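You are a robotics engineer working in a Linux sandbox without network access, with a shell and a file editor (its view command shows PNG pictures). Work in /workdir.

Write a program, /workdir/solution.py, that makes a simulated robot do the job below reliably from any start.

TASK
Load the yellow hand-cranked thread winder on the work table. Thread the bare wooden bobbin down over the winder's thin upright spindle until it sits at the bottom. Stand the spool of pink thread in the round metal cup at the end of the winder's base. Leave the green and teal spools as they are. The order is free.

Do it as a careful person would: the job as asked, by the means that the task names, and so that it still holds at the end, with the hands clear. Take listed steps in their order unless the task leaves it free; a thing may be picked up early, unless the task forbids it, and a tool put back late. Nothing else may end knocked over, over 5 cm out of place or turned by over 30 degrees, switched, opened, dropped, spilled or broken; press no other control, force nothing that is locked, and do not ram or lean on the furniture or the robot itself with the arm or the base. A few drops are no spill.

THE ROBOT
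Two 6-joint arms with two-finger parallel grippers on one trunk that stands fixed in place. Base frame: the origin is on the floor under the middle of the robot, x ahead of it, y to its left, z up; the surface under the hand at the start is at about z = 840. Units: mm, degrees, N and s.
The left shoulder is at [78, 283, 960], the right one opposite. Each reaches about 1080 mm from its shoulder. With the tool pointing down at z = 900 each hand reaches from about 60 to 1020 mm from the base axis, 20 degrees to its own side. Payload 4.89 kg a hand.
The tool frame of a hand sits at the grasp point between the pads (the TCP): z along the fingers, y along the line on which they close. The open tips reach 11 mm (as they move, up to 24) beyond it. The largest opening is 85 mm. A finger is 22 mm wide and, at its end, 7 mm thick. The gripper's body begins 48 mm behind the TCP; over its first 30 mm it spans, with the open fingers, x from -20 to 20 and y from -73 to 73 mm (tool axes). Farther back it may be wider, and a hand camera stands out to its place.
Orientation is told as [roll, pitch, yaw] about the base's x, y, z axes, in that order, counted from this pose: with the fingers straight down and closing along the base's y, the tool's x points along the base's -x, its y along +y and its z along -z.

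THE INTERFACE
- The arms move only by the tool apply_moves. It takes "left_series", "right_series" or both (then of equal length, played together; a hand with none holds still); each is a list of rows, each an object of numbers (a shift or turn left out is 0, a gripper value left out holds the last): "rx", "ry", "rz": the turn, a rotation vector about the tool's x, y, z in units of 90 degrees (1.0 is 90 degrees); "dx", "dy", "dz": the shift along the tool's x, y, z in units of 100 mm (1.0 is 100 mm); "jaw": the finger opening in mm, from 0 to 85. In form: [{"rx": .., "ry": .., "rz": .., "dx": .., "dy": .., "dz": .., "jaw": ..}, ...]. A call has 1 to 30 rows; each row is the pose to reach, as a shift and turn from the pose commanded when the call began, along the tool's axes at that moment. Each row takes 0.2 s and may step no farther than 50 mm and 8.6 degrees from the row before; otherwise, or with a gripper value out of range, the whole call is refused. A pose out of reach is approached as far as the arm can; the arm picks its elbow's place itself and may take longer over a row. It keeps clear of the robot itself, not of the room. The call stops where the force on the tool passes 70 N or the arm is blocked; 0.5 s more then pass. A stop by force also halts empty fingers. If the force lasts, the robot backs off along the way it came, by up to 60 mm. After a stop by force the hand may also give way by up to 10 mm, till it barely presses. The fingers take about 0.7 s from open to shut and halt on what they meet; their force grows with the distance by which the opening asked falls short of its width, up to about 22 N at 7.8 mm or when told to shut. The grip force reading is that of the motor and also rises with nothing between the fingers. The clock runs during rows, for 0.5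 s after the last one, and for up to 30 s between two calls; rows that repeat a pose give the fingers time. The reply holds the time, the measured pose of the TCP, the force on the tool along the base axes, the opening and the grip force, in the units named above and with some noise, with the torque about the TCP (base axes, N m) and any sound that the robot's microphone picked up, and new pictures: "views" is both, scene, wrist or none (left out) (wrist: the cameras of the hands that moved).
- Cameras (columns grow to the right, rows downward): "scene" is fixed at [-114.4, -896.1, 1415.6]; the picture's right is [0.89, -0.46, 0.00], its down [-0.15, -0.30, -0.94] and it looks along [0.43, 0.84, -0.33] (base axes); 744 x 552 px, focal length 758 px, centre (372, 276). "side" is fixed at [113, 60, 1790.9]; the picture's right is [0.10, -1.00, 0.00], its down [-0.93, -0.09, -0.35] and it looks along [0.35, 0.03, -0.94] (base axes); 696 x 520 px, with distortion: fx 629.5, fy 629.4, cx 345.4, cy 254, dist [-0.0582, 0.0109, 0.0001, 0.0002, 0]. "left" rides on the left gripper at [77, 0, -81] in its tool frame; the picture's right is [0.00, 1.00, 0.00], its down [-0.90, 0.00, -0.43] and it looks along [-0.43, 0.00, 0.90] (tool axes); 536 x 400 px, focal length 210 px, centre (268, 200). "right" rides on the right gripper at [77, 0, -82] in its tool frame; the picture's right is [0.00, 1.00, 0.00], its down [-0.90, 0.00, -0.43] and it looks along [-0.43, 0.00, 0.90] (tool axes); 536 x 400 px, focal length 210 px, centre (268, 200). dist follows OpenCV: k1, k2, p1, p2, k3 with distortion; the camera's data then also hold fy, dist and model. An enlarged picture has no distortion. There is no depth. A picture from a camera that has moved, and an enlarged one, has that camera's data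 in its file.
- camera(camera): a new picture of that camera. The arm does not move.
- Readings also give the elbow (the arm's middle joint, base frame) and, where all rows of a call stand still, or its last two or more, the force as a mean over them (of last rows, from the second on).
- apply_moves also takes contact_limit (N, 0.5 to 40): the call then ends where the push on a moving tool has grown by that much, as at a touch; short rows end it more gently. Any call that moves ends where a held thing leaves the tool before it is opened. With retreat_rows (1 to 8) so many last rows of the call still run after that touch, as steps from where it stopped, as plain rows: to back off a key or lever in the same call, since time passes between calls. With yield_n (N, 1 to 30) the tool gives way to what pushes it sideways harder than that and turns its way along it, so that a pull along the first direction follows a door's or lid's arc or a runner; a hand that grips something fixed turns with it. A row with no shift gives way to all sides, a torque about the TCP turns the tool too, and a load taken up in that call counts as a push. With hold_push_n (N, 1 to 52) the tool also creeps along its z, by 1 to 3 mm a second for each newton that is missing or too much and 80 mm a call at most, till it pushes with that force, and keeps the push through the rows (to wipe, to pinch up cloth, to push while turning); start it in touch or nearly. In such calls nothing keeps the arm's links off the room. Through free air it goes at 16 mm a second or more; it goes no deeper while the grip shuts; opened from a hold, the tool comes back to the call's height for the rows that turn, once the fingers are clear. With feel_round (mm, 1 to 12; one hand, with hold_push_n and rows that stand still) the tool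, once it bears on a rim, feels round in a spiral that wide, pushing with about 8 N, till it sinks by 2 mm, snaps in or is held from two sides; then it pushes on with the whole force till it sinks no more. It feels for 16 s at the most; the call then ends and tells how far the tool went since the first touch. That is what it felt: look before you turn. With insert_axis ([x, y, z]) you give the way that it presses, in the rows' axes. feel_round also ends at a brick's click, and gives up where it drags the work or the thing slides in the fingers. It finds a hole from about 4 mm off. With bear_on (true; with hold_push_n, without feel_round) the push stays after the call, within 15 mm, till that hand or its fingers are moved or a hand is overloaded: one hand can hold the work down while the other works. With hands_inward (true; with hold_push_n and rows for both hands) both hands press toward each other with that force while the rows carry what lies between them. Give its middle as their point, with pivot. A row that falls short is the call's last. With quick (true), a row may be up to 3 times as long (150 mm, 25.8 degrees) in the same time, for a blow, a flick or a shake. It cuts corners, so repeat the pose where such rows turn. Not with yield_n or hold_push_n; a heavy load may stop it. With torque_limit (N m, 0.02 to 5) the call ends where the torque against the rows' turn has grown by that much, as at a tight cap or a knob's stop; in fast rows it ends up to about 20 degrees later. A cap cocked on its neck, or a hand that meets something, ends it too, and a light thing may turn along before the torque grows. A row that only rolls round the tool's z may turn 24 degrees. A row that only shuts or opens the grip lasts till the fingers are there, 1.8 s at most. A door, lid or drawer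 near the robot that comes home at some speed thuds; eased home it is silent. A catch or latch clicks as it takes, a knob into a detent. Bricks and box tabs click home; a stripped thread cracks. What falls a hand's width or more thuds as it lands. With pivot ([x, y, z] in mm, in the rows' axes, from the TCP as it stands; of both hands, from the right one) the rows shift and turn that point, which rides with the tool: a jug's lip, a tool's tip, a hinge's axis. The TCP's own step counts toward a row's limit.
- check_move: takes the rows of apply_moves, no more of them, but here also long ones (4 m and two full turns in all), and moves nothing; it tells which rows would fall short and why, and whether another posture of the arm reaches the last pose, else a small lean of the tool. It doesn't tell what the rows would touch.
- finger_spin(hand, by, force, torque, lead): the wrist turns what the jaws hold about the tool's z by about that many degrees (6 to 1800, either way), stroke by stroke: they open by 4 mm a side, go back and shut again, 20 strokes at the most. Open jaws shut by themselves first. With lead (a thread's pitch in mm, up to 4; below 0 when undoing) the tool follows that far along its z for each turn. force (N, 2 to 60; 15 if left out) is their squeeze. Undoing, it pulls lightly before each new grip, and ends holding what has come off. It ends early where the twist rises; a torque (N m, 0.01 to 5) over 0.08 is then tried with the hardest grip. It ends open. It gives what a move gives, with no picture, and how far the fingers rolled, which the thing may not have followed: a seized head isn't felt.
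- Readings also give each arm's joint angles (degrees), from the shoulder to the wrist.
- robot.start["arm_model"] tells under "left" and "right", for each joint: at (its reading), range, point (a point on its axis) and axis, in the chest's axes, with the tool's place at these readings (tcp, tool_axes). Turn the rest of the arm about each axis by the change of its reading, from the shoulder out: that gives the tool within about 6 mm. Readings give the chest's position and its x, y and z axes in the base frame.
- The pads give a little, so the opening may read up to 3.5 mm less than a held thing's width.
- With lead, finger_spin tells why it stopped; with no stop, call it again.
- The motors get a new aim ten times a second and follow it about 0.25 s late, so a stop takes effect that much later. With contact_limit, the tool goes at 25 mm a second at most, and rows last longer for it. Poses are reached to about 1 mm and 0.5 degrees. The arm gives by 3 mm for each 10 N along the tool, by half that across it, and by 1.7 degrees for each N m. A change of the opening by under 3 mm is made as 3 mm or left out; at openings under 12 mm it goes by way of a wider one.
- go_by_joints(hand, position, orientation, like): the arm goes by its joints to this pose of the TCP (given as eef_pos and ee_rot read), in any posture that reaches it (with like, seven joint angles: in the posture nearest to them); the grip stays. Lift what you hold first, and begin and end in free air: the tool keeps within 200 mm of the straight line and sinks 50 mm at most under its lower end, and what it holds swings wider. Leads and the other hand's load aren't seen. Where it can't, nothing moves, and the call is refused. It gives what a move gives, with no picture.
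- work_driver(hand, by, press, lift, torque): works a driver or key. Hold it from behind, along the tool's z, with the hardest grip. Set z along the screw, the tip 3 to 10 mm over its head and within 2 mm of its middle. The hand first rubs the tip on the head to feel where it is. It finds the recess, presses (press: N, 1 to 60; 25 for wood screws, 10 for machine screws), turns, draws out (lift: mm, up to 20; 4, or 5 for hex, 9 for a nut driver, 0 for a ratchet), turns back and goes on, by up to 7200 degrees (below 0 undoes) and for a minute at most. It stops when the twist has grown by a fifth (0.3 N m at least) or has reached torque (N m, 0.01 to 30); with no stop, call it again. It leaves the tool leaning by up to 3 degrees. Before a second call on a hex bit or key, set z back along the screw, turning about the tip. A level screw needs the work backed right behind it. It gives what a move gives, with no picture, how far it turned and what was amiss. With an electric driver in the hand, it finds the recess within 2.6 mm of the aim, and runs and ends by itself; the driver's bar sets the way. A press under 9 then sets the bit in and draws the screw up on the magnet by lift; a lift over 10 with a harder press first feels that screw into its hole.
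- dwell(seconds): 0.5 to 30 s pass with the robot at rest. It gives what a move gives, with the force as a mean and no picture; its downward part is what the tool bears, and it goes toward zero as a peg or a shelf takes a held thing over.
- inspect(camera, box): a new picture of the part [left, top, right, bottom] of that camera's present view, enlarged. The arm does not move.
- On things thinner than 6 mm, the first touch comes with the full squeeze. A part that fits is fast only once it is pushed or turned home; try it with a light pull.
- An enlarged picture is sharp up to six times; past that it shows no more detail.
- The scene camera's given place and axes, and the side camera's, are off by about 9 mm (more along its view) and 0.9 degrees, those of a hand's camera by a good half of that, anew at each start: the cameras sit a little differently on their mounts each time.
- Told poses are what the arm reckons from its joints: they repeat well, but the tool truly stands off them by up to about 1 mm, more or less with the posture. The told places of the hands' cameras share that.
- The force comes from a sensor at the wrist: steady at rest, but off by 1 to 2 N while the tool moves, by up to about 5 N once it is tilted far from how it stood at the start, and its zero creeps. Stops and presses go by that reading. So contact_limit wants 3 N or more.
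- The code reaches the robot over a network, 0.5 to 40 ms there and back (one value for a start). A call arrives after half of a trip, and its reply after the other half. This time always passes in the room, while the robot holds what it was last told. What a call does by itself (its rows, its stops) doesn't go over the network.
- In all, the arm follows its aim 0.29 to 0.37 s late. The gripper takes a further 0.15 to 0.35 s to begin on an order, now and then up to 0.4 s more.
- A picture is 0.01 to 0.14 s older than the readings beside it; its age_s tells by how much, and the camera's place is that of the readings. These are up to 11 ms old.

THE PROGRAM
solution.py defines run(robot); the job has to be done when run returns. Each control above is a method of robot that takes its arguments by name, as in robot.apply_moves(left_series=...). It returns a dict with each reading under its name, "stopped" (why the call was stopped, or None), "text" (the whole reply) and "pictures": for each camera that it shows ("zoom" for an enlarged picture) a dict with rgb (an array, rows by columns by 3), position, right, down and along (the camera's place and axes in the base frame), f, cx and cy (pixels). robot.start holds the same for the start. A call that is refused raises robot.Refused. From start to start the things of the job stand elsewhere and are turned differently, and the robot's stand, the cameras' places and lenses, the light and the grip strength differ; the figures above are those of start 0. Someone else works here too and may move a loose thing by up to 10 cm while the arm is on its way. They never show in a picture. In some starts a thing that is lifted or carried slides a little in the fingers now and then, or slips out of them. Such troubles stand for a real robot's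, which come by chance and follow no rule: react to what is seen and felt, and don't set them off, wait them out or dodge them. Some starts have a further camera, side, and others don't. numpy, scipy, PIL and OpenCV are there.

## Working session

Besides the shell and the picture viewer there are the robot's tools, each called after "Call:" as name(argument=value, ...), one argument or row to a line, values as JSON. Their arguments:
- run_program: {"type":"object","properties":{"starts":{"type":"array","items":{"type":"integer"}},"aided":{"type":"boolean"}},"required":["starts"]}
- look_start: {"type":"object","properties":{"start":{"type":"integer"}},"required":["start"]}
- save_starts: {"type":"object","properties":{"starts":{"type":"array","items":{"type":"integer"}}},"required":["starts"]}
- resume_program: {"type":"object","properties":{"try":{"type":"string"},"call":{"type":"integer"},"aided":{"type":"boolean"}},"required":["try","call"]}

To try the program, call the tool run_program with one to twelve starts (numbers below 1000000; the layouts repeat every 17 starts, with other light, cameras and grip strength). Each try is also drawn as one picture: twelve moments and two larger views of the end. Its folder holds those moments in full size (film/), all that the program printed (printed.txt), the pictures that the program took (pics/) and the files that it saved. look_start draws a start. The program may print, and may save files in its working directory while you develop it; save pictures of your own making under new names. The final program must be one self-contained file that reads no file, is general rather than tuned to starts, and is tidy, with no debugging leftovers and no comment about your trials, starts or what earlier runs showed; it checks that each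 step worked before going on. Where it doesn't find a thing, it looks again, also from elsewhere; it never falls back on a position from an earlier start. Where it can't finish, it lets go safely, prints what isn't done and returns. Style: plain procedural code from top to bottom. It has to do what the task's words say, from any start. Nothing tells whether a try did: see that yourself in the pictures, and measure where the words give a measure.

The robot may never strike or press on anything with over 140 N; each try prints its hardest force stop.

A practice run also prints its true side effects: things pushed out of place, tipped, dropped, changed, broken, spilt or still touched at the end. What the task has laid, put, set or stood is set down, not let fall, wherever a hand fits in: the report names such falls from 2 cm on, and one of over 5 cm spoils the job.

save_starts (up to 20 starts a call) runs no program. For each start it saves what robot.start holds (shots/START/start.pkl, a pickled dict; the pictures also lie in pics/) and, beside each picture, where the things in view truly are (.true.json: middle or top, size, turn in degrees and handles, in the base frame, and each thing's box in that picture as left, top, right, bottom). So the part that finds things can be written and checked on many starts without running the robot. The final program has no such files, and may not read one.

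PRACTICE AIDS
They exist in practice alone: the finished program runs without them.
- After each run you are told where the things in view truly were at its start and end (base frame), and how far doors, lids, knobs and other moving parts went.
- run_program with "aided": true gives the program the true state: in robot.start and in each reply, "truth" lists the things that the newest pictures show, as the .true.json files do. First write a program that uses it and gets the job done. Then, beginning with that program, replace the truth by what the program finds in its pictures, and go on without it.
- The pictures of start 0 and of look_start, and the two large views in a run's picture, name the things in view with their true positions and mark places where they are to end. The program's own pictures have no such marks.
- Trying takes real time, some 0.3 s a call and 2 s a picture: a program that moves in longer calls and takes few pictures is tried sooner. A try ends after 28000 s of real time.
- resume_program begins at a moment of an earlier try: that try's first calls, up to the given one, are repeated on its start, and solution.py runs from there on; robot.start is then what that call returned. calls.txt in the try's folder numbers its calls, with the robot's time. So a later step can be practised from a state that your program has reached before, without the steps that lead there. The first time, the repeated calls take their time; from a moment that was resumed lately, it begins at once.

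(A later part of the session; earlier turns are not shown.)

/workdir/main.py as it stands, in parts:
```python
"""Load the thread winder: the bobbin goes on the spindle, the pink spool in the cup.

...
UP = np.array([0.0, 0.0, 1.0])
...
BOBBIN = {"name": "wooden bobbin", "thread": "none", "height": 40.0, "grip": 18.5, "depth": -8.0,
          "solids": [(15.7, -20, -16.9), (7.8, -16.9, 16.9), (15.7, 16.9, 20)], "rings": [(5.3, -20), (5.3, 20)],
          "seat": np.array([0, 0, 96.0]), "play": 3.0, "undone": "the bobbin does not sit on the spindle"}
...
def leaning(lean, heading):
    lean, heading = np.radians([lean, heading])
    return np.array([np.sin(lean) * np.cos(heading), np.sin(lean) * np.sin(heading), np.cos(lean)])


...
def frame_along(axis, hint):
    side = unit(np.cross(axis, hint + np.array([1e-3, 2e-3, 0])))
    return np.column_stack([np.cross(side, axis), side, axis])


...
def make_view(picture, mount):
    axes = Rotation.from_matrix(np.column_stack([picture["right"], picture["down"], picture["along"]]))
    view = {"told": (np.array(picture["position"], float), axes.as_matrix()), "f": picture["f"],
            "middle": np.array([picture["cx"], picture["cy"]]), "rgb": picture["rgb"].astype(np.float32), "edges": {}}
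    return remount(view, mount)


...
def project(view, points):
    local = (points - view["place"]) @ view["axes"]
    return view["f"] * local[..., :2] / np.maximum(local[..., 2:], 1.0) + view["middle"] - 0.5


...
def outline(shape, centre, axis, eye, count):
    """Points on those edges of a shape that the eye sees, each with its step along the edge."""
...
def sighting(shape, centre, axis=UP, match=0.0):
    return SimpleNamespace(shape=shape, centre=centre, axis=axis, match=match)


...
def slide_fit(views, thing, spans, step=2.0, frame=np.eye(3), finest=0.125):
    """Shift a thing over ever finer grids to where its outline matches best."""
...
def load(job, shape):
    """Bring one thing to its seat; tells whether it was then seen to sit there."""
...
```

```bash
cd /workdir; grep -n -v "^ray_fit" runs/007_start8/log.txt | grep -v "^[0-9]*:scan" | sed -e 's/wooden //g; s/pink spool/spool/g; s/  */ /g' -e "s/, ('thread'.*//" | awk '/left the tool/{f=1} f' | grep -E "SETBACK|examine|easiest|fit in pick|lean|left the|lower|set_down" | cut -c1-190 | head -90; grep -n "pic" runs/007_start8/log.txt | sed -e "s/, ('thread'.*//" | awk '{k=$5$6$7$8$9$10; if(k!=p)print; p=k}' | cut -c1-120 | head -40
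```

```text
104: #66 t 89.2 [482.5, 71.7, 953.2] [0.2, 0.0, -45.8] F [0.2, 0.1, 0.4] w 0.0 31.4 stopped in row 7 (right hand): the held thing left the tool; the comma 
105:put_in_seat SETBACK stopped in row 7 (right hand): the held thing left the tool; the commanded pose is now the measured one
140: fit in examine <bobbin [709.68 -42.78 853.4 ] ax [0. 0. 1.] m 0.03 >
141: fit in examine <bobbin [710.18 -36.53 850.36] ax [0.85 0.38 0.37] m 0.05 >
142: lean <bobbin [715.43 -38.28 844.11] ax [0.7 0.61 0.36] m 0.08 >
143: fit in examine <bobbin [682.56 -55.91 862.11] ax [0.62 0.69 0.37] m 0.03 >
144: fit in examine <bobbin [702.93 -37.03 857.11] ax [-0.75 -0.54 0.37] m 0.03 >
145:examine <bobbin [687.68 -58.03 856.53] ax [0. 1. 0.] m 0.46 none> -> None (3.3s)
172: fit in examine <bobbin [670.31 285.72 848.4 ] ax [0. 0. 1.] m 0.03 >
173: fit in examine <bobbin [675.06 277.72 861.73] ax [0.62 0.69 0.37] m 0.08 >
174: fit in examine <bobbin [672.81 280.34 860.23] ax [0.85 0.38 0.37] m 0.04 >
175: lean <bobbin [677.43 281.22 851.23] ax [0.62 0.58 0.54] m 0.18 >
176: fit in examine <bobbin [648.31 248.84 869.36] ax [0.47 0.53 0.71] m 0.03 >
177:examine <bobbin [657.68 262.47 856.53] ax [-0.71 0.71 0. ] m 0.42 none> -> None (3.6s)
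182: fit in examine <bobbin [647.93 308.34 850.53] ax [0. 0. 1.] m 0.02 >
183: fit in examine <bobbin [628.18 310.84 886.36] ax [0.62 0.69 0.37] m 0.05 >
184: fit in examine <bobbin [643.31 305.72 873.9 ] ax [0.67 0.74 0. ] m 0.05 >
185: fit in examine <bobbin [633.93 304.22 889.61] ax [0.47 0.53 0.71] m 0.05 >
186:examine <bobbin [632.18 288.97 856.53] ax [-0.71 0.71 0. ] m 0.42 none> -> None (3.7s)
191: fit in examine <bobbin [ 542.31 -330.03 845.03] ax [0. 0. 1.] m 0.10 >
192: fit in examine <bobbin [ 511.43 -336.03 875.32] ax [ 0.25 -0.28 0.93] m 0.11 >
193: fit in examine <bobbin [ 541.93 -338.78 858.73] ax [0.62 0.69 0.37] m 0.16 >
194: lean <bobbin [ 542.43 -343.03 864.98] ax [0.67 0.64 0.37] m 0.24 >
195: fit in examine <bobbin [ 532.81 -323.16 848.65] ax [0.81 0.59 0. ] m 0.10 >
196: lean <bobbin [ 539.56 -329.03 847.28] ax [0.67 0.66 0.34] m 0.18 >
197:examine <bobbin [ 524.18 -337.03 856.53] ax [0.71 0.71 0. ] m 0.40 none> -> None (3.0s)
202: fit in examine <bobbin [524.68 107.97 926.15] ax [0. 0. 1.] m 0.12 >
203: fit in examine <bobbin [533.93 104.84 937.57] ax [ 0.25 -0.28 0.93] m 0.26 >
204: fit in examine <bobbin [532.43 101.84 938.69] ax [ 0.34 -0.15 0.93] m 0.19 >
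205: lean <bobbin [534.81 105.72 940.44] ax [ 0.25 -0.34 0.91] m 0.28 >
206: fit in examine <bobbin [510.68 96.84 951.32] ax [-0.3 -0.22 0.93] m 0.24 >
207: lean <bobbin [513.06 98.47 950.82] ax [-0.4 -0.29 0.87] m 0.27 >
208:examine <bobbin [523.68 112.47 936.53] ax [0. 0. 1.] m 0.00 > -> None (3.1s)
213: fit in examine <bobbin [472.5 158.01 867.15] ax [0. 0. 1.] m 0.17 >
214: fit in examine <bobbin [468.62 152.51 889.07] ax [-0.3 -0.22 0.93] m 0.29 >
215: fit in examine <bobbin [468.87 155.39 887.94] ax [-0.37 -0.08 0.93] m 0.21 >
216: lean <bobbin [469.25 152.76 889.82] ax [-0.33 -0.21 0.92] m 0.28 >
217: fit in examine <bobbin [479.5 157.39 879.19] ax [ 0.34 -0.15 0.93] m 0.21 >
218: lean <bobbin [474.87 165.14 865.69] ax [ 0.36 -0.39 0.85] m 0.28 >
219:examine <bobbin [472.62 164.64 881.53] ax [0. 0. 1.] m 0.00 > -> None (3.4s)
247: fit in examine <bobbin [ 665.93 -251.91 866.4 ] ax [0. 0. 1.] m 0.04 >
248: fit in examine <bobbin [ 659.56 -252.78 865.94] ax [-0.37 -0.08 0.93] m 0.06 >
249: fit in examine <bobbin [ 640.06 -234.91 851.78] ax [0.1 0.99 0. ] m 0.09 >
250: lean <bobbin [ 639.31 -239.53 853.28] ax [ 0.1 0.96 -0.28] m 0.11 >
251: fit in examine <bobbin [ 642.68 -233.28 852.69] ax [-0.04 0.37 0.93] m 0.13 >
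252:examine <bobbin [ 662.68 -252.03 856.53] ax [0.71 0.71 0. ] m 0.51 none> -> None (3.1s)
257: fit in examine <bobbin [ 672.43 -232.41 868.4 ] ax [0. 0. 1.] m 0.03 >
258: fit in examine <bobbin [ 669.06 -247.41 857.69] ax [0.12 0.36 0.93] m 0.07 >
259: fit in examine <bobbin [ 673.81 -248.53 844.28] ax [-0.91 0.41 0. ] m 0.05 >
260: lean <bobbin [ 672.81 -253.41 834.9 ] ax [-0.91 0.41 -0.07] m 0.07 >
261: fit in examine <bobbin [ 674.06 -245.41 845.28] ax [-0.98 0.21 0. ] m 0.04 >
262: lean <bobbin [ 670.68 -258.16 838.03] ax [-0.87 0.47 -0.13] m 0.08 >
263:examine <bobbin [ 689.18 -226.03 856.53] ax [0.71 0.71 0. ] m 0.42 none> -> None (3.6s)
268: fit in examine <bobbin [441.18 358.47 845.65] ax [0. 0. 1.] m 0.10 >
269: fit in examine <bobbin [404.18 333.22 878.78] ax [1. 0. 0.] m 0.09 >
270: fit in examine <bobbin [404.56 334.34 875.15] ax [-0.98 0.21 0. ] m 0.08 >
271: lean <bobbin [402.81 329.09 869.78] ax [-0.94 0.2 0.28] m 0.10 >
272: fit in examine <bobbin [436.43 358.09 871.69] ax [-0.37 -0.08 0.93] m 0.10 >
273:examine <bobbin [426.18 354.97 856.53] ax [-0.71 0.71 0. ] m 0.40 none> -> None (3.0s)
278: fit in examine <bobbin [333.31 268.22 848.78] ax [0. 0. 1.] m 0.07 >
279: fit in examine <bobbin [335.06 275.34 849.78] ax [-0.98 0.21 0. ] m 0.08 >
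280: lean <bobbin [332.43 273.09 850.4 ] ax [-0.94 0.2 0.28] m 0.10 >
281: fit in examine <bobbin [329.43 273.59 850.4 ] ax [-0.91 0.41 0. ] m 0.09 >
282: fit in examine <bobbin [355.81 256.84 871.53] ax [0.98 0.21 0. ] m 0.07 >
283:examine <bobbin [339.68 257.97 860.53] ax [0. 0. 1.] m 0.36 none> -> None (4.1s)
288: fit in examine <bobbin [267.81 249.47 853.03] ax [0. 0. 1.] m 0.07 >
289: fit in examine <bobbin [265.68 259.84 887.23] ax [ 0.62 -0.69 0.37] m 0.16 >
290: lean <bobbin [263.56 261.72 887.11] ax [ 0.67 -0.64 0.37] m 0.18 >
291: fit in examine <bobbin [293.56 284.59 855.15] ax [-0.98 0.21 0. ] m 0.09 >
292: fit in examine <bobbin [266.93 263.34 879.9 ] ax [-0.67 0.74 0. ] m 0.12 >
293: lean <bobbin [264.43 261.59 889.53] ax [-0.64 0.71 -0.28] m 0.15 >
294:examine <bobbin [283.68 267.97 856.53] ax [0.71 0.71 0. ] m 0.33 none> -> None (3.7s)
299: fit in examine <bobbin [526.06 126.09 922.53] ax [0. 0. 1.] m 0.13 >
300: fit in examine <bobbin [520.43 130.09 948.19] ax [0.12 0.36 0.93] m 0.21 >
301: lean <bobbin [521.93 127.59 946.82] ax [0.02 0.51 0.86] m 0.26 >
302: fit in examine <bobbin [525.18 127.59 943.69] ax [-0.04 0.37 0.93] m 0.22 >
303: lean <bobbin [525.18 127.72 946.57] ax [-0.05 0.5 0.87] m 0.28 >
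304: fit in examine <bobbin [510.56 114.84 939.57] ax [-0.37 -0.08 0.93] m 0.25 >
305: lean <bobbin [511.56 114.97 939.94] ax [-0.43 -0.09 0.9 ] m 0.29 >
306:examine <bobbin [523.68 112.47 936.53] ax [0. 0. 1.] m 0.00 > -> None (3.4s)
311: fit in examine <bobbin [467. 169.01 867.4 ] ax [0. 0. 1.] m 0.19 >
312: fit in examine <bobbin [467.5 172.26 880.69] ax [0.12 0.36 0.93] m 0.27 >
313: lean <bobbin [469. 170.39 879.44] ax [0.05 0.38 0.92] m 0.29 >
314: fit in examine <bobbin [460.87 169.39 889.69] ax [-0.37 -0.08 0.93] m 0.28 >
315: lean <bobbin [462.62 169.64 890.07] ax [-0.43 -0.09 0.9 ] m 0.31 >
316: fit in examine <bobbin [469.12 167.51 877.36] ax [0.22 0.67 0.71] m 0.21 >
317: lean <bobbin [471.5 169.39 869.73] ax [0.15 0.46 0.87] m 0.27 >
318:examine <bobbin [472.62 164.64 881.53] ax [0. 0. 1.] m 0.00 > -> <bobbin [462.62 169.64 890.07] ax [-0.43 -0.09 0.9 ] m 0.31 > (3.3s)
320:easiest [456.72 168.38 898.97 0. -15. 12.04] open 60 gap 4.0 (0.0s)
325: fit in pick <bobbin [452.62 160.39 890.07] ax [-0.43 -0.09 0.9 ] m 0.31 >
3:  #3 pic 1 [('wooden', [334.0, -5.0, 860.0], 0, 148.0)
58:  #36 pic 16 [('wooden', [363.0, 67.0, 860.0], 0, 145.0)
59:    fit in pick <wooden bobbin [332.93  -7.53 861.4 ] ax [0. 0. 1.] m 0.05 >
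60:pick SETBACK it is no longer where it was seen
63:  #39 pic 17 [('wooden', [363.0, 67.0, 860.0], 0, 145.0)
90:    fit in pick <wooden bobbin [362.81  66.09 860.78] ax [0. 0. 1.] m 0.74 >
92:  #60 pic 26 [('wooden', [363.0, 67.0, 860.0], 0, 145.0)
93:    fit in pick <wooden bobbin [362.06  66.47 860.78] ax [0. 0. 1.] m 0.70 >
96:  #63 pic 27 [('wooden', [362.0, 67.0, 876.0], 0, 145.0)
99:pick ok (0.5s)
101:  #65 pic 28 [('wooden', [463.0, 54.0, 876.0], 0, 144.0)
109:  #70 pic 29 [('wooden', [439.0, 52.0, 855.0], 90, 114.0)
325:    fit in pick <wooden bobbin [452.62 160.39 890.07] ax [-0.43 -0.09  0.9 ] m 0.31 >
326:pick SETBACK it is no longer where it was seen
329:  #157 pic 70 [('wooden', [439.0, 52.0, 855.0], 90, 114.0)
546:    fit in pick <wooden bobbin [455.5  161.64 888.94] ax [-0.43 -0.09  0.9 ] m 0.33 >
547:pick SETBACK it is no longer where it was seen
550:  #244 pic 111 [('wooden', [439.0, 52.0, 855.0], 90, 114.0)
669:    fit in pick <wooden bobbin [477.37 167.39 865.57] ax [ 0.25 -0.34  0.91] m 0.29 >
671:  #294 pic 134 [('wooden', [439.0, 52.0, 855.0], 90, 114.0)
672:    fit in pick <wooden bobbin [477.25 167.51 865.57] ax [ 0.25 -0.34  0.91] m 0.29 >
674:  #296 pic 135 [('wooden', [439.0, 52.0, 855.0], 90, 114.0)
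675:    fit in pick <wooden bobbin [473.37 161.89 865.57] ax [ 0.25 -0.34  0.91] m 0.32 >
677:  #298 pic 136 [('wooden', [439.0, 52.0, 855.0], 90, 114.0)
678:    fit in pick <wooden bobbin [476.75 164.01 865.57] ax [ 0.25 -0.34  0.91] m 0.32 >
680:  #300 pic 137 [('wooden', [439.0, 52.0, 855.0], 90, 114.0)
681:    fit in pick <wooden bobbin [474.12 158.39 865.57] ax [ 0.25 -0.34  0.91] m 0.33 >
683:  #302 pic 138 [('wooden', [439.0, 52.0, 855.0], 90, 114.0)
684:    fit in pick <wooden bobbin [475.5  162.51 865.57] ax [ 0.25 -0.34  0.91] m 0.26 >
685:pick SETBACK it does not keep still
688:  #305 pic 139 [('wooden', [439.0, 52.0, 855.0], 90, 114.0)
907:    fit in pick <wooden bobbin [455.12 161.51 889.32] ax [-0.43 -0.09  0.9 ] m 0.32 >
908:pick SETBACK it is no longer where it was seen
911:  #392 pic 180 [('wooden', [439.0, 52.0, 855.0], 90, 114.0)
1130:    fit in pick <wooden bobbin [475.12 166.14 878.73] ax [0.15 0.46 0.87] m 0.12 >
1131:pick SETBACK it is no longer where it was seen
1134:  #479 pic 221 [('wooden', [439.0, 52.0, 855.0], 90, 114.0)
1327:    fit in pick <wooden bobbin [437.81  50.47 856.03] ax [0.91 0.41 0.  ] m 0.64 >
1329:  #557 pic 258 [('wooden', [439.0, 52.0, 855.0], 90, 114.0)
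1330:    fit in pick <wooden bobbin [437.06  49.97 856.03] ax [0.91 0.41 0.  ] m 0.58 >
```

View /workdir/runs/007_start8/film.png

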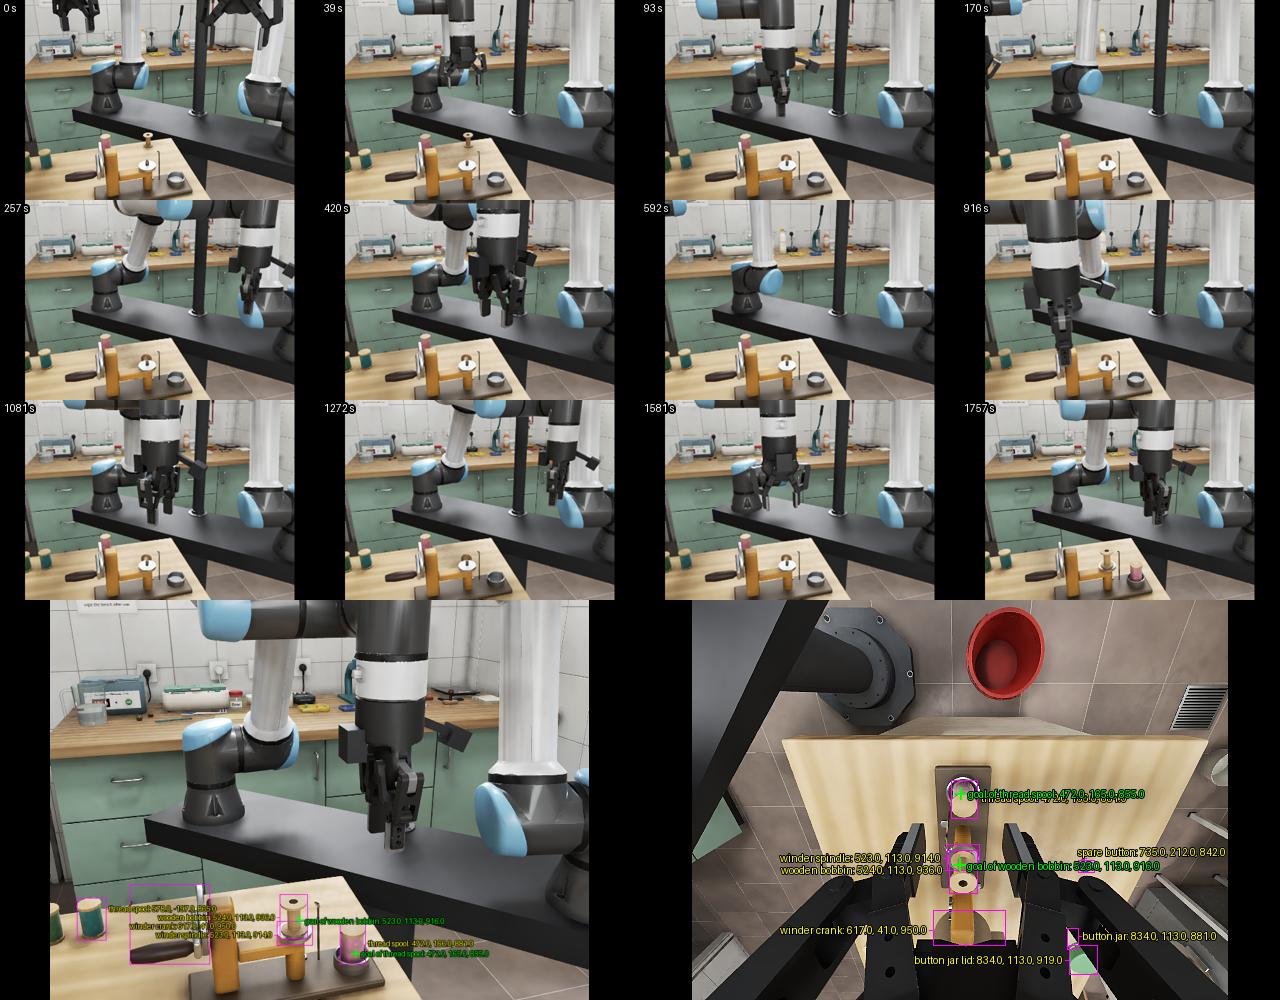

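```bash
cd /workdir && ls runs/007_start8/pics | head -8; ls runs/007_start8/pics | wc -l; sed -n '106,139p' runs/007_start8/log.txt | sed -e 's/wooden //g; s/pink spool/spool/g; s/  */ /g' -e "s/, ('thread'.*//" | cut -c1-220 | grep -v "^ #.* t "; sed -n '1318,1400p' runs/007_start8/log.txt | sed -e 's/wooden //g; s/pink spool/spool/g; s/  */ /g' -e "s/, ('thread'.*//" | cut -c1-170 | grep -v "^scan" | head -60; head -5 runs/007_start8/calls.txt
```

```text
000_left.json
000_left.png
000_right.json
000_right.png
000_scene.json
000_scene.png
000_side.json
000_side.png
714
 #70 pic 29 [('wooden', [439.0, 52.0, 855.0], 90, 114.0)
 #72 pic 30 [('wooden', [439.0, 52.0, 855.0], 90, 114.0)
 fit in is_seated <bobbin [520.31 111.34 924.65] ax [0. 0. 1.] m 0.11 >
is_seated False (0.1s)
 #74 pic 31 [('wooden', [439.0, 52.0, 855.0], 90, 114.0)
 #76 pic 32 [('wooden', [439.0, 52.0, 855.0], 90, 114.0)
 #78 pic 33 [('wooden', [439.0, 52.0, 855.0], 90, 114.0)
 #80 pic 34 [('wooden', [439.0, 52.0, 855.0], 90, 114.0)
scan [<spool [ 578.68 -196.53 865.53] ax [0. 0. 1.] m 0.58 other>, <spool [ 423.68 -106.03 865.53] ax [0. 0. 1.] m 0.52 pink>, <spool [ 578.18 -194.03 865.53] ax [0. 0. 1.] m 0.41 other>, <spool [ 616.68 -235.53 865.53] 
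scan [<bobbin [ 582.18 -200.53 860.53] ax [0. 0. 1.] m 0.41 other>, <bobbin [ 622.18 -241.53 860.53] ax [0. 0. 1.] m 0.29 other>, <bobbin [ 422.68 -106.03 860.53] ax [0. 0. 1.] m 0.28 pink>, <bobbin [584.18 52.47 860.53]
scan [<bobbin [688.18 -64.53 856.53] ax [1. 0. 0.] m 0.18 none>, <bobbin [472.68 162.47 856.53] ax [1. 0. 0.] m 0.16 none>] (0.8s)
scan [<bobbin [438.68 52.47 856.53] ax [0.97 0.26 0. ] m 0.25 none>, <bobbin [ 586.68 -202.53 856.53] ax [0.97 0.26 0. ] m 0.20 other>] (0.7s)
scan [<bobbin [440.68 51.47 856.53] ax [0.87 0.5 0. ] m 0.30 none>, <bobbin [646.68 5.97 856.53] ax [0.87 0.5 0. ] m 0.21 none>] (0.7s)
scan [<bobbin [644.18 4.47 856.53] ax [0.71 0.71 0. ] m 0.23 none>, <bobbin [ 582.68 -318.03 856.53] ax [0.71 0.71 0. ] m 0.22 none>] (0.7s)
scan [<bobbin [244.68 383.97 856.53] ax [0.5 0.87 0. ] m 0.22 none>, <bobbin [591.68 48.97 856.53] ax [0.5 0.87 0. ] m 0.20 none>] (0.7s)
scan [<bobbin [686.68 -56.53 856.53] ax [0.26 0.97 0. ] m 0.27 none>, <bobbin [228.18 124.47 856.53] ax [0.26 0.97 0. ] m 0.24 none>] (0.7s)
scan [<bobbin [687.68 -58.03 856.53] ax [0. 1. 0.] m 0.46 none>, <bobbin [226.68 123.97 856.53] ax [0. 1. 0.] m 0.27 none>] (0.7s)
scan [<bobbin [690.18 -59.03 856.53] ax [-0.26 0.97 0. ] m 0.30 none>, <bobbin [474.18 163.97 856.53] ax [-0.26 0.97 0. ] m 0.22 none>] (0.7s)
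scan [<bobbin [222.68 90.97 856.53] ax [-0.5 0.87 0. ] m 0.18 none>, <bobbin [606.68 29.47 856.53] ax [-0.5 0.87 0. ] m 0.18 none>] (0.7s)
scan [<bobbin [265.68 57.97 856.53] ax [-0.71 0.71 0. ] m 0.24 none>, <bobbin [224.18 95.97 856.53] ax [-0.71 0.71 0. ] m 0.24 none>] (0.7s)
scan [<bobbin [636.18 114.97 856.53] ax [-0.87 0.5 0. ] m 0.19 none>, <bobbin [638.68 117.97 856.53] ax [-0.87 0.5 0. ] m 0.18 none>] (0.7s)
scan [<bobbin [287.18 259.97 856.53] ax [-0.97 0.26 0. ] m 0.18 none>, <bobbin [473.68 159.97 856.53] ax [-0.97 0.26 0. ] m 0.16 none>] (0.7s)
 #82 pic 35 [('wooden', [439.0, 52.0, 855.0], 90, 114.0)
 #84 pic 36 [('wooden', [439.0, 52.0, 855.0], 90, 114.0)
 fit in examine <bobbin [440.06 52.72 853.4 ] ax [0.81 0.59 0. ] m 0.22 >
 lean <bobbin [439.43 51.22 856.03] ax [0.91 0.41 0. ] m 0.77 >
examine <bobbin [441.18 49.47 856.53] ax [0.87 0.5 0. ] m 0.32 none> -> <bobbin [439.43 51.22 856.03] ax [0.91 0.41 0. ] m 0.77 > (3.7s)
find obst [[-261.0, 177.0, 50.0], [-88.0, 224.0, 50.0], [-316.0, 177.0, 50.0], [231.0, 30.0, 40.0]] spots 337 wood [ 0.12 -0.27] (76.0s)
easiest [413.73 39.77 867.52 0. -40. 24. ] open 60 gap 3.6 (0.0s)
 #552 t 1302.0 [400.8, 49.3, 1040.8] [0.1, 0.1, 0.0] F [0.4, 1.1, -0.6] w 60.5 0.1 
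 #553 t 1305.6 [414.2, 39.2, 927.6] [0.0, -40.1, 23.8] F [1.6, 0.4, 0.7] w 60.5 0.0 
 #554 t 1306.6 [413.7, 40.0, 927.6] [0.1, -40.1, 24.3] F [1.3, 0.7, 0.3] w 60.5 0.1 
 #555 pic 257 [('wooden', [439.0, 52.0, 855.0], 90, 114.0)
 fit in pick <bobbin [437.81 50.47 856.03] ax [0.91 0.41 0. ] m 0.64 >
 #556 t 1307.7 [412.6, 39.2, 927.5] [0.0, -40.1, 23.8] F [1.7, -0.3, 0.2] w 60.5 0.2 
 #557 pic 258 [('wooden', [439.0, 52.0, 855.0], 90, 114.0)
 fit in pick <bobbin [437.06 49.97 856.03] ax [0.91 0.41 0. ] m 0.58 >
 #558 t 1310.9 [411.0, 38.3, 867.5] [0.0, -40.1, 23.8] F [1.6, 0.7, 0.7] w 60.5 0.0 
 #559 pic 259 [('wooden', [439.0, 52.0, 855.0], 90, 114.0)
 fit in pick <bobbin [435.18 47.84 856.03] ax [0.91 0.41 0. ] m 0.26 >
 #560 t 1312.0 [410.1, 36.3, 867.7] [0.0, -39.6, 24.4] F [1.4, 1.2, 0.0] w 60.5 0.0 
 #561 pic 260 [('wooden', [439.0, 52.0, 855.0], 90, 114.0)
 fit in pick <bobbin [434.31 47.59 856.03] ax [0.91 0.41 0. ] m 0.24 >
pick SETBACK it is no longer where it was seen
 #562 t 1314.2 [408.9, 36.6, 1040.4] [0.0, -39.6, 24.4] F [1.5, 0.6, 0.0] w 60.5 0.1 
 #563 t 1317.2 [495.4, 83.9, 1066.9] [-0.2, -0.4, 44.9] F [0.3, 0.6, -0.4] w 60.5 0.0 
 #564 pic 261 [('wooden', [439.0, 52.0, 855.0], 90, 114.0)
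 #565 t 1321.0 [495.4, 141.0, 1066.5] [-0.5, -0.2, -44.8] F [1.3, 0.4, 0.5] w 60.5 0.1 
 #566 pic 262 [('wooden', [439.0, 52.0, 855.0], 90, 114.0)
 fit in is_seated <bobbin [519.56 112.22 927.4 ] ax [0. 0. 1.] m 0.11 >
is_seated False (0.1s)
 #567 t 1323.7 [543.8, 142.2, 1080.1] [0.3, -0.2, -0.3] F [0.2, 0.9, -0.3] w 60.5 0.0 
 #568 pic 263 [('wooden', [439.0, 52.0, 855.0], 90, 114.0)
 #569 t 1325.7 [393.1, 142.4, 1081.0] [0.0, 0.2, 0.0] F [1.0, 0.2, 0.2] w 60.5 0.0 
 #570 pic 264 [('wooden', [439.0, 52.0, 855.0], 90, 114.0)
 #571 t 1328.1 [393.9, -67.8, 1080.9] [-0.1, 0.0, 0.1] F [1.2, 0.9, 0.1] w 60.5 0.0 
 #572 pic 265 [('wooden', [439.0, 52.0, 855.0], 90, 114.0)
 #573 t 1330.1 [544.3, -77.7, 1080.1] [0.1, -0.1, 0.1] F [0.5, -0.1, -0.4] w 60.5 0.0 
 #574 pic 266 [('wooden', [439.0, 52.0, 855.0], 90, 114.0)
 #575 t 1345.4 [665.5, 57.1, 1040.6] [-0.2, -0.1, 45.0] F [1.4, 0.2, 0.2] w 60.5 0.0 
 #576 pic 267 [('wooden', [439.0, 52.0, 855.0], 90, 114.0)
 #577 t 1349.2 [664.6, 112.7, 1040.8] [-0.1, 0.0, -44.9] F [1.0, 0.2, 0.0] w 60.5 0.0 
 #578 pic 268 [('wooden', [439.0, 52.0, 855.0], 90, 114.0)
 fit in examine <bobbin [682.31 101.34 840.9 ] ax [0. 0. 1.] m 0.06 >
 fit in examine <bobbin [709.43 90.97 859.23] ax [0.62 0.69 0.37] m 0.12 >
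 fit in examine <bobbin [707.18 88.47 854.65] ax [0.67 0.74 0. ] m 0.08 >
 lean <bobbin [720.31 91.09 848.65] ax [0.61 0.68 0.41] m 0.17 >
 fit in examine <bobbin [683.31 87.97 876.28] ax [0.81 0.59 0. ] m 0.08 >
 lean <bobbin [681.56 95.34 882.53] ax [ 0.62 0.79 -0. ] m 0.09 >
examine <bobbin [693.18 84.97 856.53] ax [-0.5 0.87 0. ] m 0.37 none> -> None (4.1s)
 #579 t 1356.8 [544.2, 172.8, 1081.0] [0.1, 0.0, 44.7] F [1.3, 0.7, 0.0] w 60.5 0.1 
 #580 pic 269 [('wooden', [439.0, 52.0, 855.0], 90, 114.0)
 #581 t 1359.0 [377.9, 142.5, 1081.2] [0.0, 0.1, 45.2] F [0.5, 0.5, 0.0] w 60.5 0.0 
 #582 pic 270 [('wooden', [439.0, 52.0, 855.0], 90, 114.0)
 #583 t 1361.6 [393.5, -97.4, 1079.4] [0.0, 0.1, 45.1] F [0.2, 1.1, -0.3] w 60.5 0.1 
 #584 pic 271 [('wooden', [439.0, 52.0, 855.0], 90, 114.0)
 #585 t 1363.8 [559.1, -108.3, 1081.0] [0.1, -0.2, 44.7] F [0.9, 0.8, -0.3] w 60.5 0.1 
 #586 pic 272 [('wooden', [439.0, 52.0, 855.0], 90, 114.0)
 #587 t 1378.0 [339.6, -189.3, 1040.6] [0.1, -0.1, 45.2] F [0.6, 0.4, 0.0] w 60.5 0.1 
1 2.0 s apply_moves
2 4.2 s apply_moves
3 4.2 s inspect
4 4.5 s inspect
5 6.0 s apply_moves
```

```bash
cd /workdir && cat runs/007_start1/log.txt | sed -e 's/wooden //g; s/pink spool/spool/g; s/  */ /g' -e "s/, ('thread'.*//" | awk '/pick ok/{f=1} f' | grep -v -E "^scan|find obst" | awk '/ t [0-9]/{ if ($0 ~ /w 3[01]\.|w 2[0-9]\.|w 1[0-9]\.|stopped/) print; next} {print}' | awk '/pic/{k=$4$5$6$7$8$9; if(k==p)next; p=k} {print}' | cut -c1-165 | head -90
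```

```text
 #42 t 58.1 [428.3, 17.9, 887.7] [0.1, -0.1, -45.4] F [-0.8, 0.1, -0.5] w 31.9 34.4 
 #43 pic 19 [('wooden', [428.0, 18.0, 876.0], 0, -43.0)
 fit in check_held <bobbin [427.02 17.45 876.44] ax [0. 0. 1.] m 0.66 >
check_held <bobbin [ 0.6 -1.25 11.26] ax [-0. 0. -1.] m 0.00 > abs [427.02 17.45 876.44] (0.2s)
 #44 t 60.0 [442.4, 31.2, 945.6] [0.0, -0.1, -45.4] F [-0.1, 0.1, 0.1] w 0.0 24.3 stopped in row 7 (right hand): the held thing left the tool; the comma 
put_in_seat SETBACK stopped in row 7 (right hand): the held thing left the tool; the commanded pose is now the measured one
 #48 pic 20 [('wooden', [446.0, 18.0, 855.0], 90, 43.0)
 fit in is_seated <bobbin [483.8 78.11 927.32] ax [0. 0. 1.] m 0.11 >
is_seated False (0.2s)
 fit in examine <bobbin [447.42 14.86 855.44] ax [0. 0. 1.] m 0.14 >
 fit in examine <bobbin [445.8 16.86 854.69] ax [-0.67 0.74 0. ] m 0.63 >
 fit in examine <bobbin [447.67 17.11 852.44] ax [-0.81 0.59 0. ] m 0.23 >
 lean <bobbin [445.8 16.86 854.69] ax [-0.67 0.74 -0. ] m 0.63 >
 fit in examine <bobbin [448.05 14.23 855.64] ax [ 0.62 -0.69 0.37] m 0.30 >
 lean <bobbin [446.05 16.48 854.64] ax [ 0.67 -0.74 0.03] m 0.59 >
examine <bobbin [445.42 17.36 856.32] ax [-0.71 0.71 0. ] m 0.43 none> -> <bobbin [445.8 16.86 854.69] ax [-0.67 0.74 -0. ] m 0.63 > (3.3s)
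easiest [448.4 13.97 869.18 0. 15. -48. ] open 44 gap 4.4 (0.0s)
 fit in pick <bobbin [445.8 16.73 854.69] ax [-0.67 0.74 -0. ] m 0.61 >
 #69 pic 29 [('wooden', [446.0, 18.0, 855.0], 90, 43.0)
 fit in pick <bobbin [445.67 16.36 854.69] ax [-0.67 0.74 -0. ] m 0.53 >
 #70 t 108.8 [447.9, 14.4, 869.6] [0.1, 15.2, -48.0] F [0.0, 0.4, 0.6] w 29.5 34.4 
 #71 t 110.6 [448.6, 14.3, 915.9] [0.1, 15.2, -48.0] F [0.5, 0.2, 0.1] w 29.5 34.5 
 #72 pic 30 [('wooden', [446.0, 17.0, 901.0], 90, 42.0)
 fit in check_held <bobbin [445.28 15.98 901.56] ax [-0.67 0.74 0. ] m 0.86 >
check_held <bobbin [-0.41 -1.37 14.74] ax [ 0.97 -0. 0.26] m 0.00 > abs [445.28 15.98 901.56] (0.2s)
pick ok (0.3s)
put_in_seat SETBACK it has to be stood up and taken anew
 #73 t 112.8 [448.6, 14.3, 915.9] [0.1, 15.2, -48.0] F [-0.2, -0.1, -0.1] w 29.5 35.3 
easiest [416.85 -20.48 875.7 0. 0. -45. ] open 49 gap 12.2 (0.0s)
 #75 t 115.2 [416.8, -20.5, 891.3] [-0.1, -0.2, -45.0] F [0.1, 0.2, -0.4] w 29.5 35.0 
 #76 pic 31 [('wooden', [417.0, -21.0, 876.0], 105, 39.0)
 fit in check_held <bobbin [416.22 -21.73 876.69] ax [-0.68 0.68 -0.26] m 0.81 >
check_held <bobbin [-0.41 -1.25 14.62] ax [ 0.97 -0. 0.26] m 0.00 > abs [416.22 -21.73 876.69] (0.2s)
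 #77 t 117.0 [417.3, -20.6, 874.5] [-0.1, -0.2, -45.0] F [0.7, -0.4, 1.0] w 29.5 35.3 stopped in row 3 (right hand): the force on the tool changed by as muc 
lower 13.8 (0.0s)
set_down ok (0.3s)
 #81 pic 32 [('wooden', [418.0, -22.0, 855.0], 90, 45.0)
 fit in is_seated <bobbin [482.8 76.98 926.94] ax [0. 0. 1.] m 0.10 >
is_seated False (0.1s)
 fit in examine <bobbin [416.67 -21.14 846.44] ax [0. 0. 1.] m 0.13 >
 fit in examine <bobbin [417.92 -22.77 854.19] ax [-0.67 0.74 0. ] m 0.45 >
 lean <bobbin [417.55 -22.52 854.94] ax [-0.72 0.69 0. ] m 0.60 >
 fit in examine <bobbin [417.55 -22.52 855.07] ax [-0.81 0.59 0. ] m 0.23 >
 lean <bobbin [417.55 -22.52 854.94] ax [-0.72 0.69 -0. ] m 0.60 >
 fit in examine <bobbin [420.17 -25.27 855.52] ax [ 0.62 -0.69 0.37] m 0.28 >
 lean <bobbin [417.17 -22.39 855.52] ax [ 0.71 -0.7 -0.04] m 0.60 >
examine <bobbin [417.42 -22.14 856.32] ax [-0.71 0.71 0. ] m 0.44 none> -> <bobbin [417.17 -22.39 855.52] ax [ 0.71 -0.7 -0.04] m 0.60 > (3.6s)
easiest [397.07 -2.71 867.67 0. -40. -44.4 ] open 60 gap 4.0 (0.0s)
 fit in pick <bobbin [416.17 -20.89 855.52] ax [ 0.71 -0.7 -0.04] m 0.44 >
 #102 pic 41 [('wooden', [418.0, -22.0, 855.0], 90, 45.0)
 fit in pick <bobbin [415.67 -20.52 855.52] ax [ 0.71 -0.7 -0.04] m 0.44 >
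 #104 pic 42 [('wooden', [418.0, -22.0, 855.0], 90, 45.0)
 fit in pick <bobbin [415.8 -20.77 855.52] ax [ 0.71 -0.7 -0.04] m 0.42 >
 #105 t 168.4 [395.8, -1.0, 867.4] [0.0, -39.7, -44.2] F [-0.1, 0.2, -0.2] w 29.5 34.7 
 #106 t 169.8 [395.9, -1.1, 884.5] [0.0, -39.7, -44.2] F [-0.5, 0.2, -0.9] w 29.5 34.6 
 #107 pic 43 [('wooden', [418.0, -22.0, 872.0], 90, 46.0)
 fit in check_held <bobbin [417.86 -24.38 871.11] ax [ 0.71 -0.7 -0.04] m 0.58 >
 lean <bobbin [417.49 -24. 866.11] ax [ 0.68 -0.67 -0.31] m 0.64 >
check_held <bobbin [-12.44 -1.37 34.23] ax [-0.53 -0. 0.85] m 0.00 > abs [417.49 -24. 866.11] (0.2s)
pick ok (0.3s)
put_in_seat SETBACK it has to be stood up and taken anew
 #108 t 171.9 [395.9, -1.1, 884.5] [0.0, -39.7, -44.2] F [-0.5, 0.3, -1.0] w 29.5 35.0 
easiest [ 401.29 -15.32 895.92 0.23 32.24 -105. ] open 49 gap 31.4 (0.0s)
 #110 t 173.2 [397.4, -2.8, 904.6] [0.0, -29.9, -52.8] F [-0.4, 0.6, -0.1] w 0.0 24.7 stopped in row 5 (right hand): the held thing left the tool; the comma 
set_down SETBACK stopped in row 5 (right hand): the held thing left the tool; the commanded pose is now the measured one
 #114 pic 44 [('wooden', [433.0, -37.0, 860.0], 0, 73.0)
 fit in is_seated <bobbin [482.55 76.86 927.44] ax [0. 0. 1.] m 0.10 >
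is_seated False (0.1s)
 fit in examine <bobbin [433.05 -37.89 859.94] ax [0. 0. 1.] m 0.66 >
examine <bobbin [432.92 -37.64 860.32] ax [0. 0. 1.] m 0.62 none> -> <bobbin [433.05 -37.89 859.94] ax [0. 0. 1.] m 0.66 > (0.2s)
easiest [433.05 -37.89 870.44 0. 0. -45. ] open 60 gap 7.0 (0.2s)
 fit in pick <bobbin [432.92 -37.77 859.94] ax [0. 0. 1.] m 0.63 >
 #135 pic 53 [('wooden', [433.0, -37.0, 860.0], 0, 73.0)
 fit in pick <bobbin [432.8 -38.39 859.94] ax [0. 0. 1.] m 0.69 >
 #136 t 212.9 [432.8, -38.0, 869.9] [-0.3, -0.2, -45.0] F [0.1, 0.3, 0.1] w 29.5 34.7 
 #137 t 214.3 [432.8, -38.1, 886.0] [-0.3, -0.2, -45.0] F [0.0, 0.1, -0.3] w 29.5 34.6 
 #138 pic 54 [('wooden', [433.0, -38.0, 872.0], 1, 68.0)
 fit in check_held <bobbin [432.28 -39.28 872.3 ] ax [-0. -0. 1.] m 0.49 >
check_held <bobbin [-0.42 -1.12 13.71] ax [-0. -0.01 -1. ] m 0.00 > abs [432.28 -39.28 872.3 ] (0.3s)
pick ok (0.6s)
 #139 t 217.1 [427.7, 18.5, 890.8] [-0.3, -0.2, -45.0] F [-0.5, 0.0, -0.4] w 29.5 34.6 
 #140 pic 55 [('wooden', [428.0, 18.0, 876.0], 1, 68.0)
 fit in check_held <bobbin [427.18 17.5 877.1 ] ax [-0. -0. 1.] m 0.49 >
check_held <bobbin [-0.29 -1. 13.71] ax [-0. -0.01 -1. ] m 0.00 > abs [427.18 17.5 877.1 ] (0.2s)
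 #141 t 220.7 [487.4, 77.1, 983.7] [-0.2, -0.3, -45.5] F [-0.5, -0.4, -0.1] w 29.5 34.5 
 #142 pic 56 [('wooden', [488.0, 77.0, 972.0], 1, 67.0)
 fit in check_held <bobbin [486.82 76.21 972.74] ax [-0. 0. 1.] m 0.53 >
check_held <bobbin [-0.17 -1. 10.96] ax [-0. -0.01 -1. ] m 0.00 > abs [486.82 76.21 972.74] (0.2s)
 #143 t 222.7 [488.5, 77.6, 981.8] [-0.2, -0.3, -45.5] F [-0.1, 0.1, -0.1] w 29.5 34.7 
 #144 t 225.0 [487.8, 77.9, 947.9] [-0.2, -0.2, -45.3] F [0.0, -0.1, 0.6] w 29.5 35.4 stopped in row 6 (right hand): the force on the tool changed by as muc 
```

```bash
cd /workdir && cat > off.py <<'E'
"""offline helpers"""
import json,glob,re,cv2,numpy as np,importlib
from main import *
np.set_printoptions(precision=2,suppress=True,linewidth=220)
def picfile(run,n): return sorted(glob.glob(f'{run}/pics/*_zoom.png'))[n-1]
def mount_of(run):
    l=[l for l in open(run+'/log.txt') if l.startswith('measure_winder origin')][-1]
    a=[np.array(x.split(),float) for x in re.findall(r'\[([^\]]*)\]',l)]
    return SimpleNamespace(origin=a[0],frame=frame_along(UP,a[1]),mount=a[2],obstacles=[],held=None,yaw=-45)
def view_of(run,n,mount=None):
    f=picfile(run,n); p=json.load(open(f[:-4]+'.json')); p['rgb']=cv2.imread(f)[...,::-1]
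    return make_view(p,mount_of(run).mount if mount is None else mount)
def draw(view,thing,im=None,col=(0,255,0)):
    im=np.ascontiguousarray(view['rgb'].astype(np.uint8)) if im is None else im
    for u in project(view,outline(thing.shape,thing.centre,thing.axis,view['place'],64)[0]): cv2.circle(im,(int(u[0]*8),int(u[1]*8)),6,col,-1,cv2.LINE_AA,3)
    return im
def sheet(ims,out='v/a.png',cols=3,s=1.0):
    ims=[cv2.resize(np.ascontiguousarray(i).astype(np.uint8),None,fx=s,fy=s,interpolation=cv2.INTER_AREA) for i in ims]
    while len(ims)%cols: ims.append(ims[0]*0)
    cv2.imwrite(out,np.vstack([np.hstack(ims[i:i+cols]) for i in range(0,len(ims),cols)])[...,::-1])
def show(t): return f"{t.centre} ax {t.axis} m {t.match:.2f}"
E
ls runs/007_start8/pics | sed -n '9,14p'; cat runs/007_start8/pics/$(ls runs/007_start8/pics | grep zoom.json | sed -n 31p); grep measure_winder runs/007_*/log.txt
cat > t10.py <<'E'
from off import *
run='runs/007_start8'
t=sighting(BOBBIN,np.array([439.43,51.22,856.03]),leaning(90,24))
ims=[view_of(run,32)['rgb']]
for n in (257,259):
    v=view_of(run,n); f=slide_fit([v],t,[8,8,6]); print(show(f)); ims.append(draw(v,f))
run='runs/007_start1'
t=sighting(BOBBIN,np.array([417.5,-22.5,855]),leaning(90,-44))
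for n,dz in ((40,0),(42,0),(43,17)):
    v=view_of(run,n); f=slide_fit([v],sighting(BOBBIN,t.centre+dz*UP,t.axis),[8,8,6]); print(show(f)); ims.append(draw(v,f))
sheet(ims,s=0.9)
E
python3 t10.py
```

```text
003_zoom.json
003_zoom.png
004_zoom.json
004_zoom.png
007_zoom.json
007_zoom.png
{"position": [466.9, 141.5, 1162.2], "right": [0.003, 1.0, 0.002], "down": [0.9013, -0.0035, 0.4331], "along": [0.4331, 0.0004, -0.9013], "f": 209.9, "cx": 268.0, "cy": 200.0, "age_s": 0.021}runs/007_start1/log.txt:measure_winder origin [487.42  76.86 840.32] u [-0.7   0.71  0.  ] mount [-0.56 -0.44  7.73  0.25  0.4   0.35] (1.2s)
runs/007_start2/log.txt:measure_winder origin [451.78 112.43 840.57] u [-0.7   0.71  0.  ] mount [-4.02  0.83 -5.72 -0.66  0.36  0.05] (1.2s)
runs/007_start3/log.txt:measure_winder origin [452.02 111.81 840.07] u [-0.71  0.71  0.  ] mount [ 2.36  2.15 10.94  0.26  0.12  0.22] (1.1s)
runs/007_start5/log.txt:measure_winder origin [488.05  76.47 840.23] u [-0.71  0.71  0.  ] mount [-5.25 -0.19 -3.78 -0.45  0.36  0.11] (1.2s)
runs/007_start6/log.txt:measure_winder origin [522.   113.85 840.92] u [-0.69  0.73  0.  ] mount [-2.16  2.23 -1.83 -0.63  0.2   0.45] (1.1s)
runs/007_start7/log.txt:measure_winder origin [487.62 147.95 840.72] u [-0.7   0.71  0.  ] mount [-2.24  2.09 -9.77  0.29 -0.22  0.22] (1.2s)
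runs/007_start8/log.txt:measure_winder origin [523.68 112.47 840.53] u [-0.7   0.71  0.  ] mount [-1.53  0.69 -6.68 -0.93 -0.53  0.44] (1.2s)
runs/007_start9/log.txt:measure_winder origin [522.91  42.2  839.56] u [-0.7   0.72  0.  ] mount [ 0.82 -0.5  -2.76  0.16 -0.14  1.07] (1.2s)
[439.81  51.47 854.78] ax [0.91 0.41 0.  ] m 0.77
[440.06  50.97 854.53] ax [0.91 0.41 0.  ] m 0.72
[417.62 -22.12 855.25] ax [ 0.72 -0.69  0.  ] m 0.57
[417.88 -22.5  854.88] ax [ 0.72 -0.69  0.  ] m 0.65
[417.5  -23.88 871.88] ax [ 0.72 -0.69  0.  ] m 0.67
```

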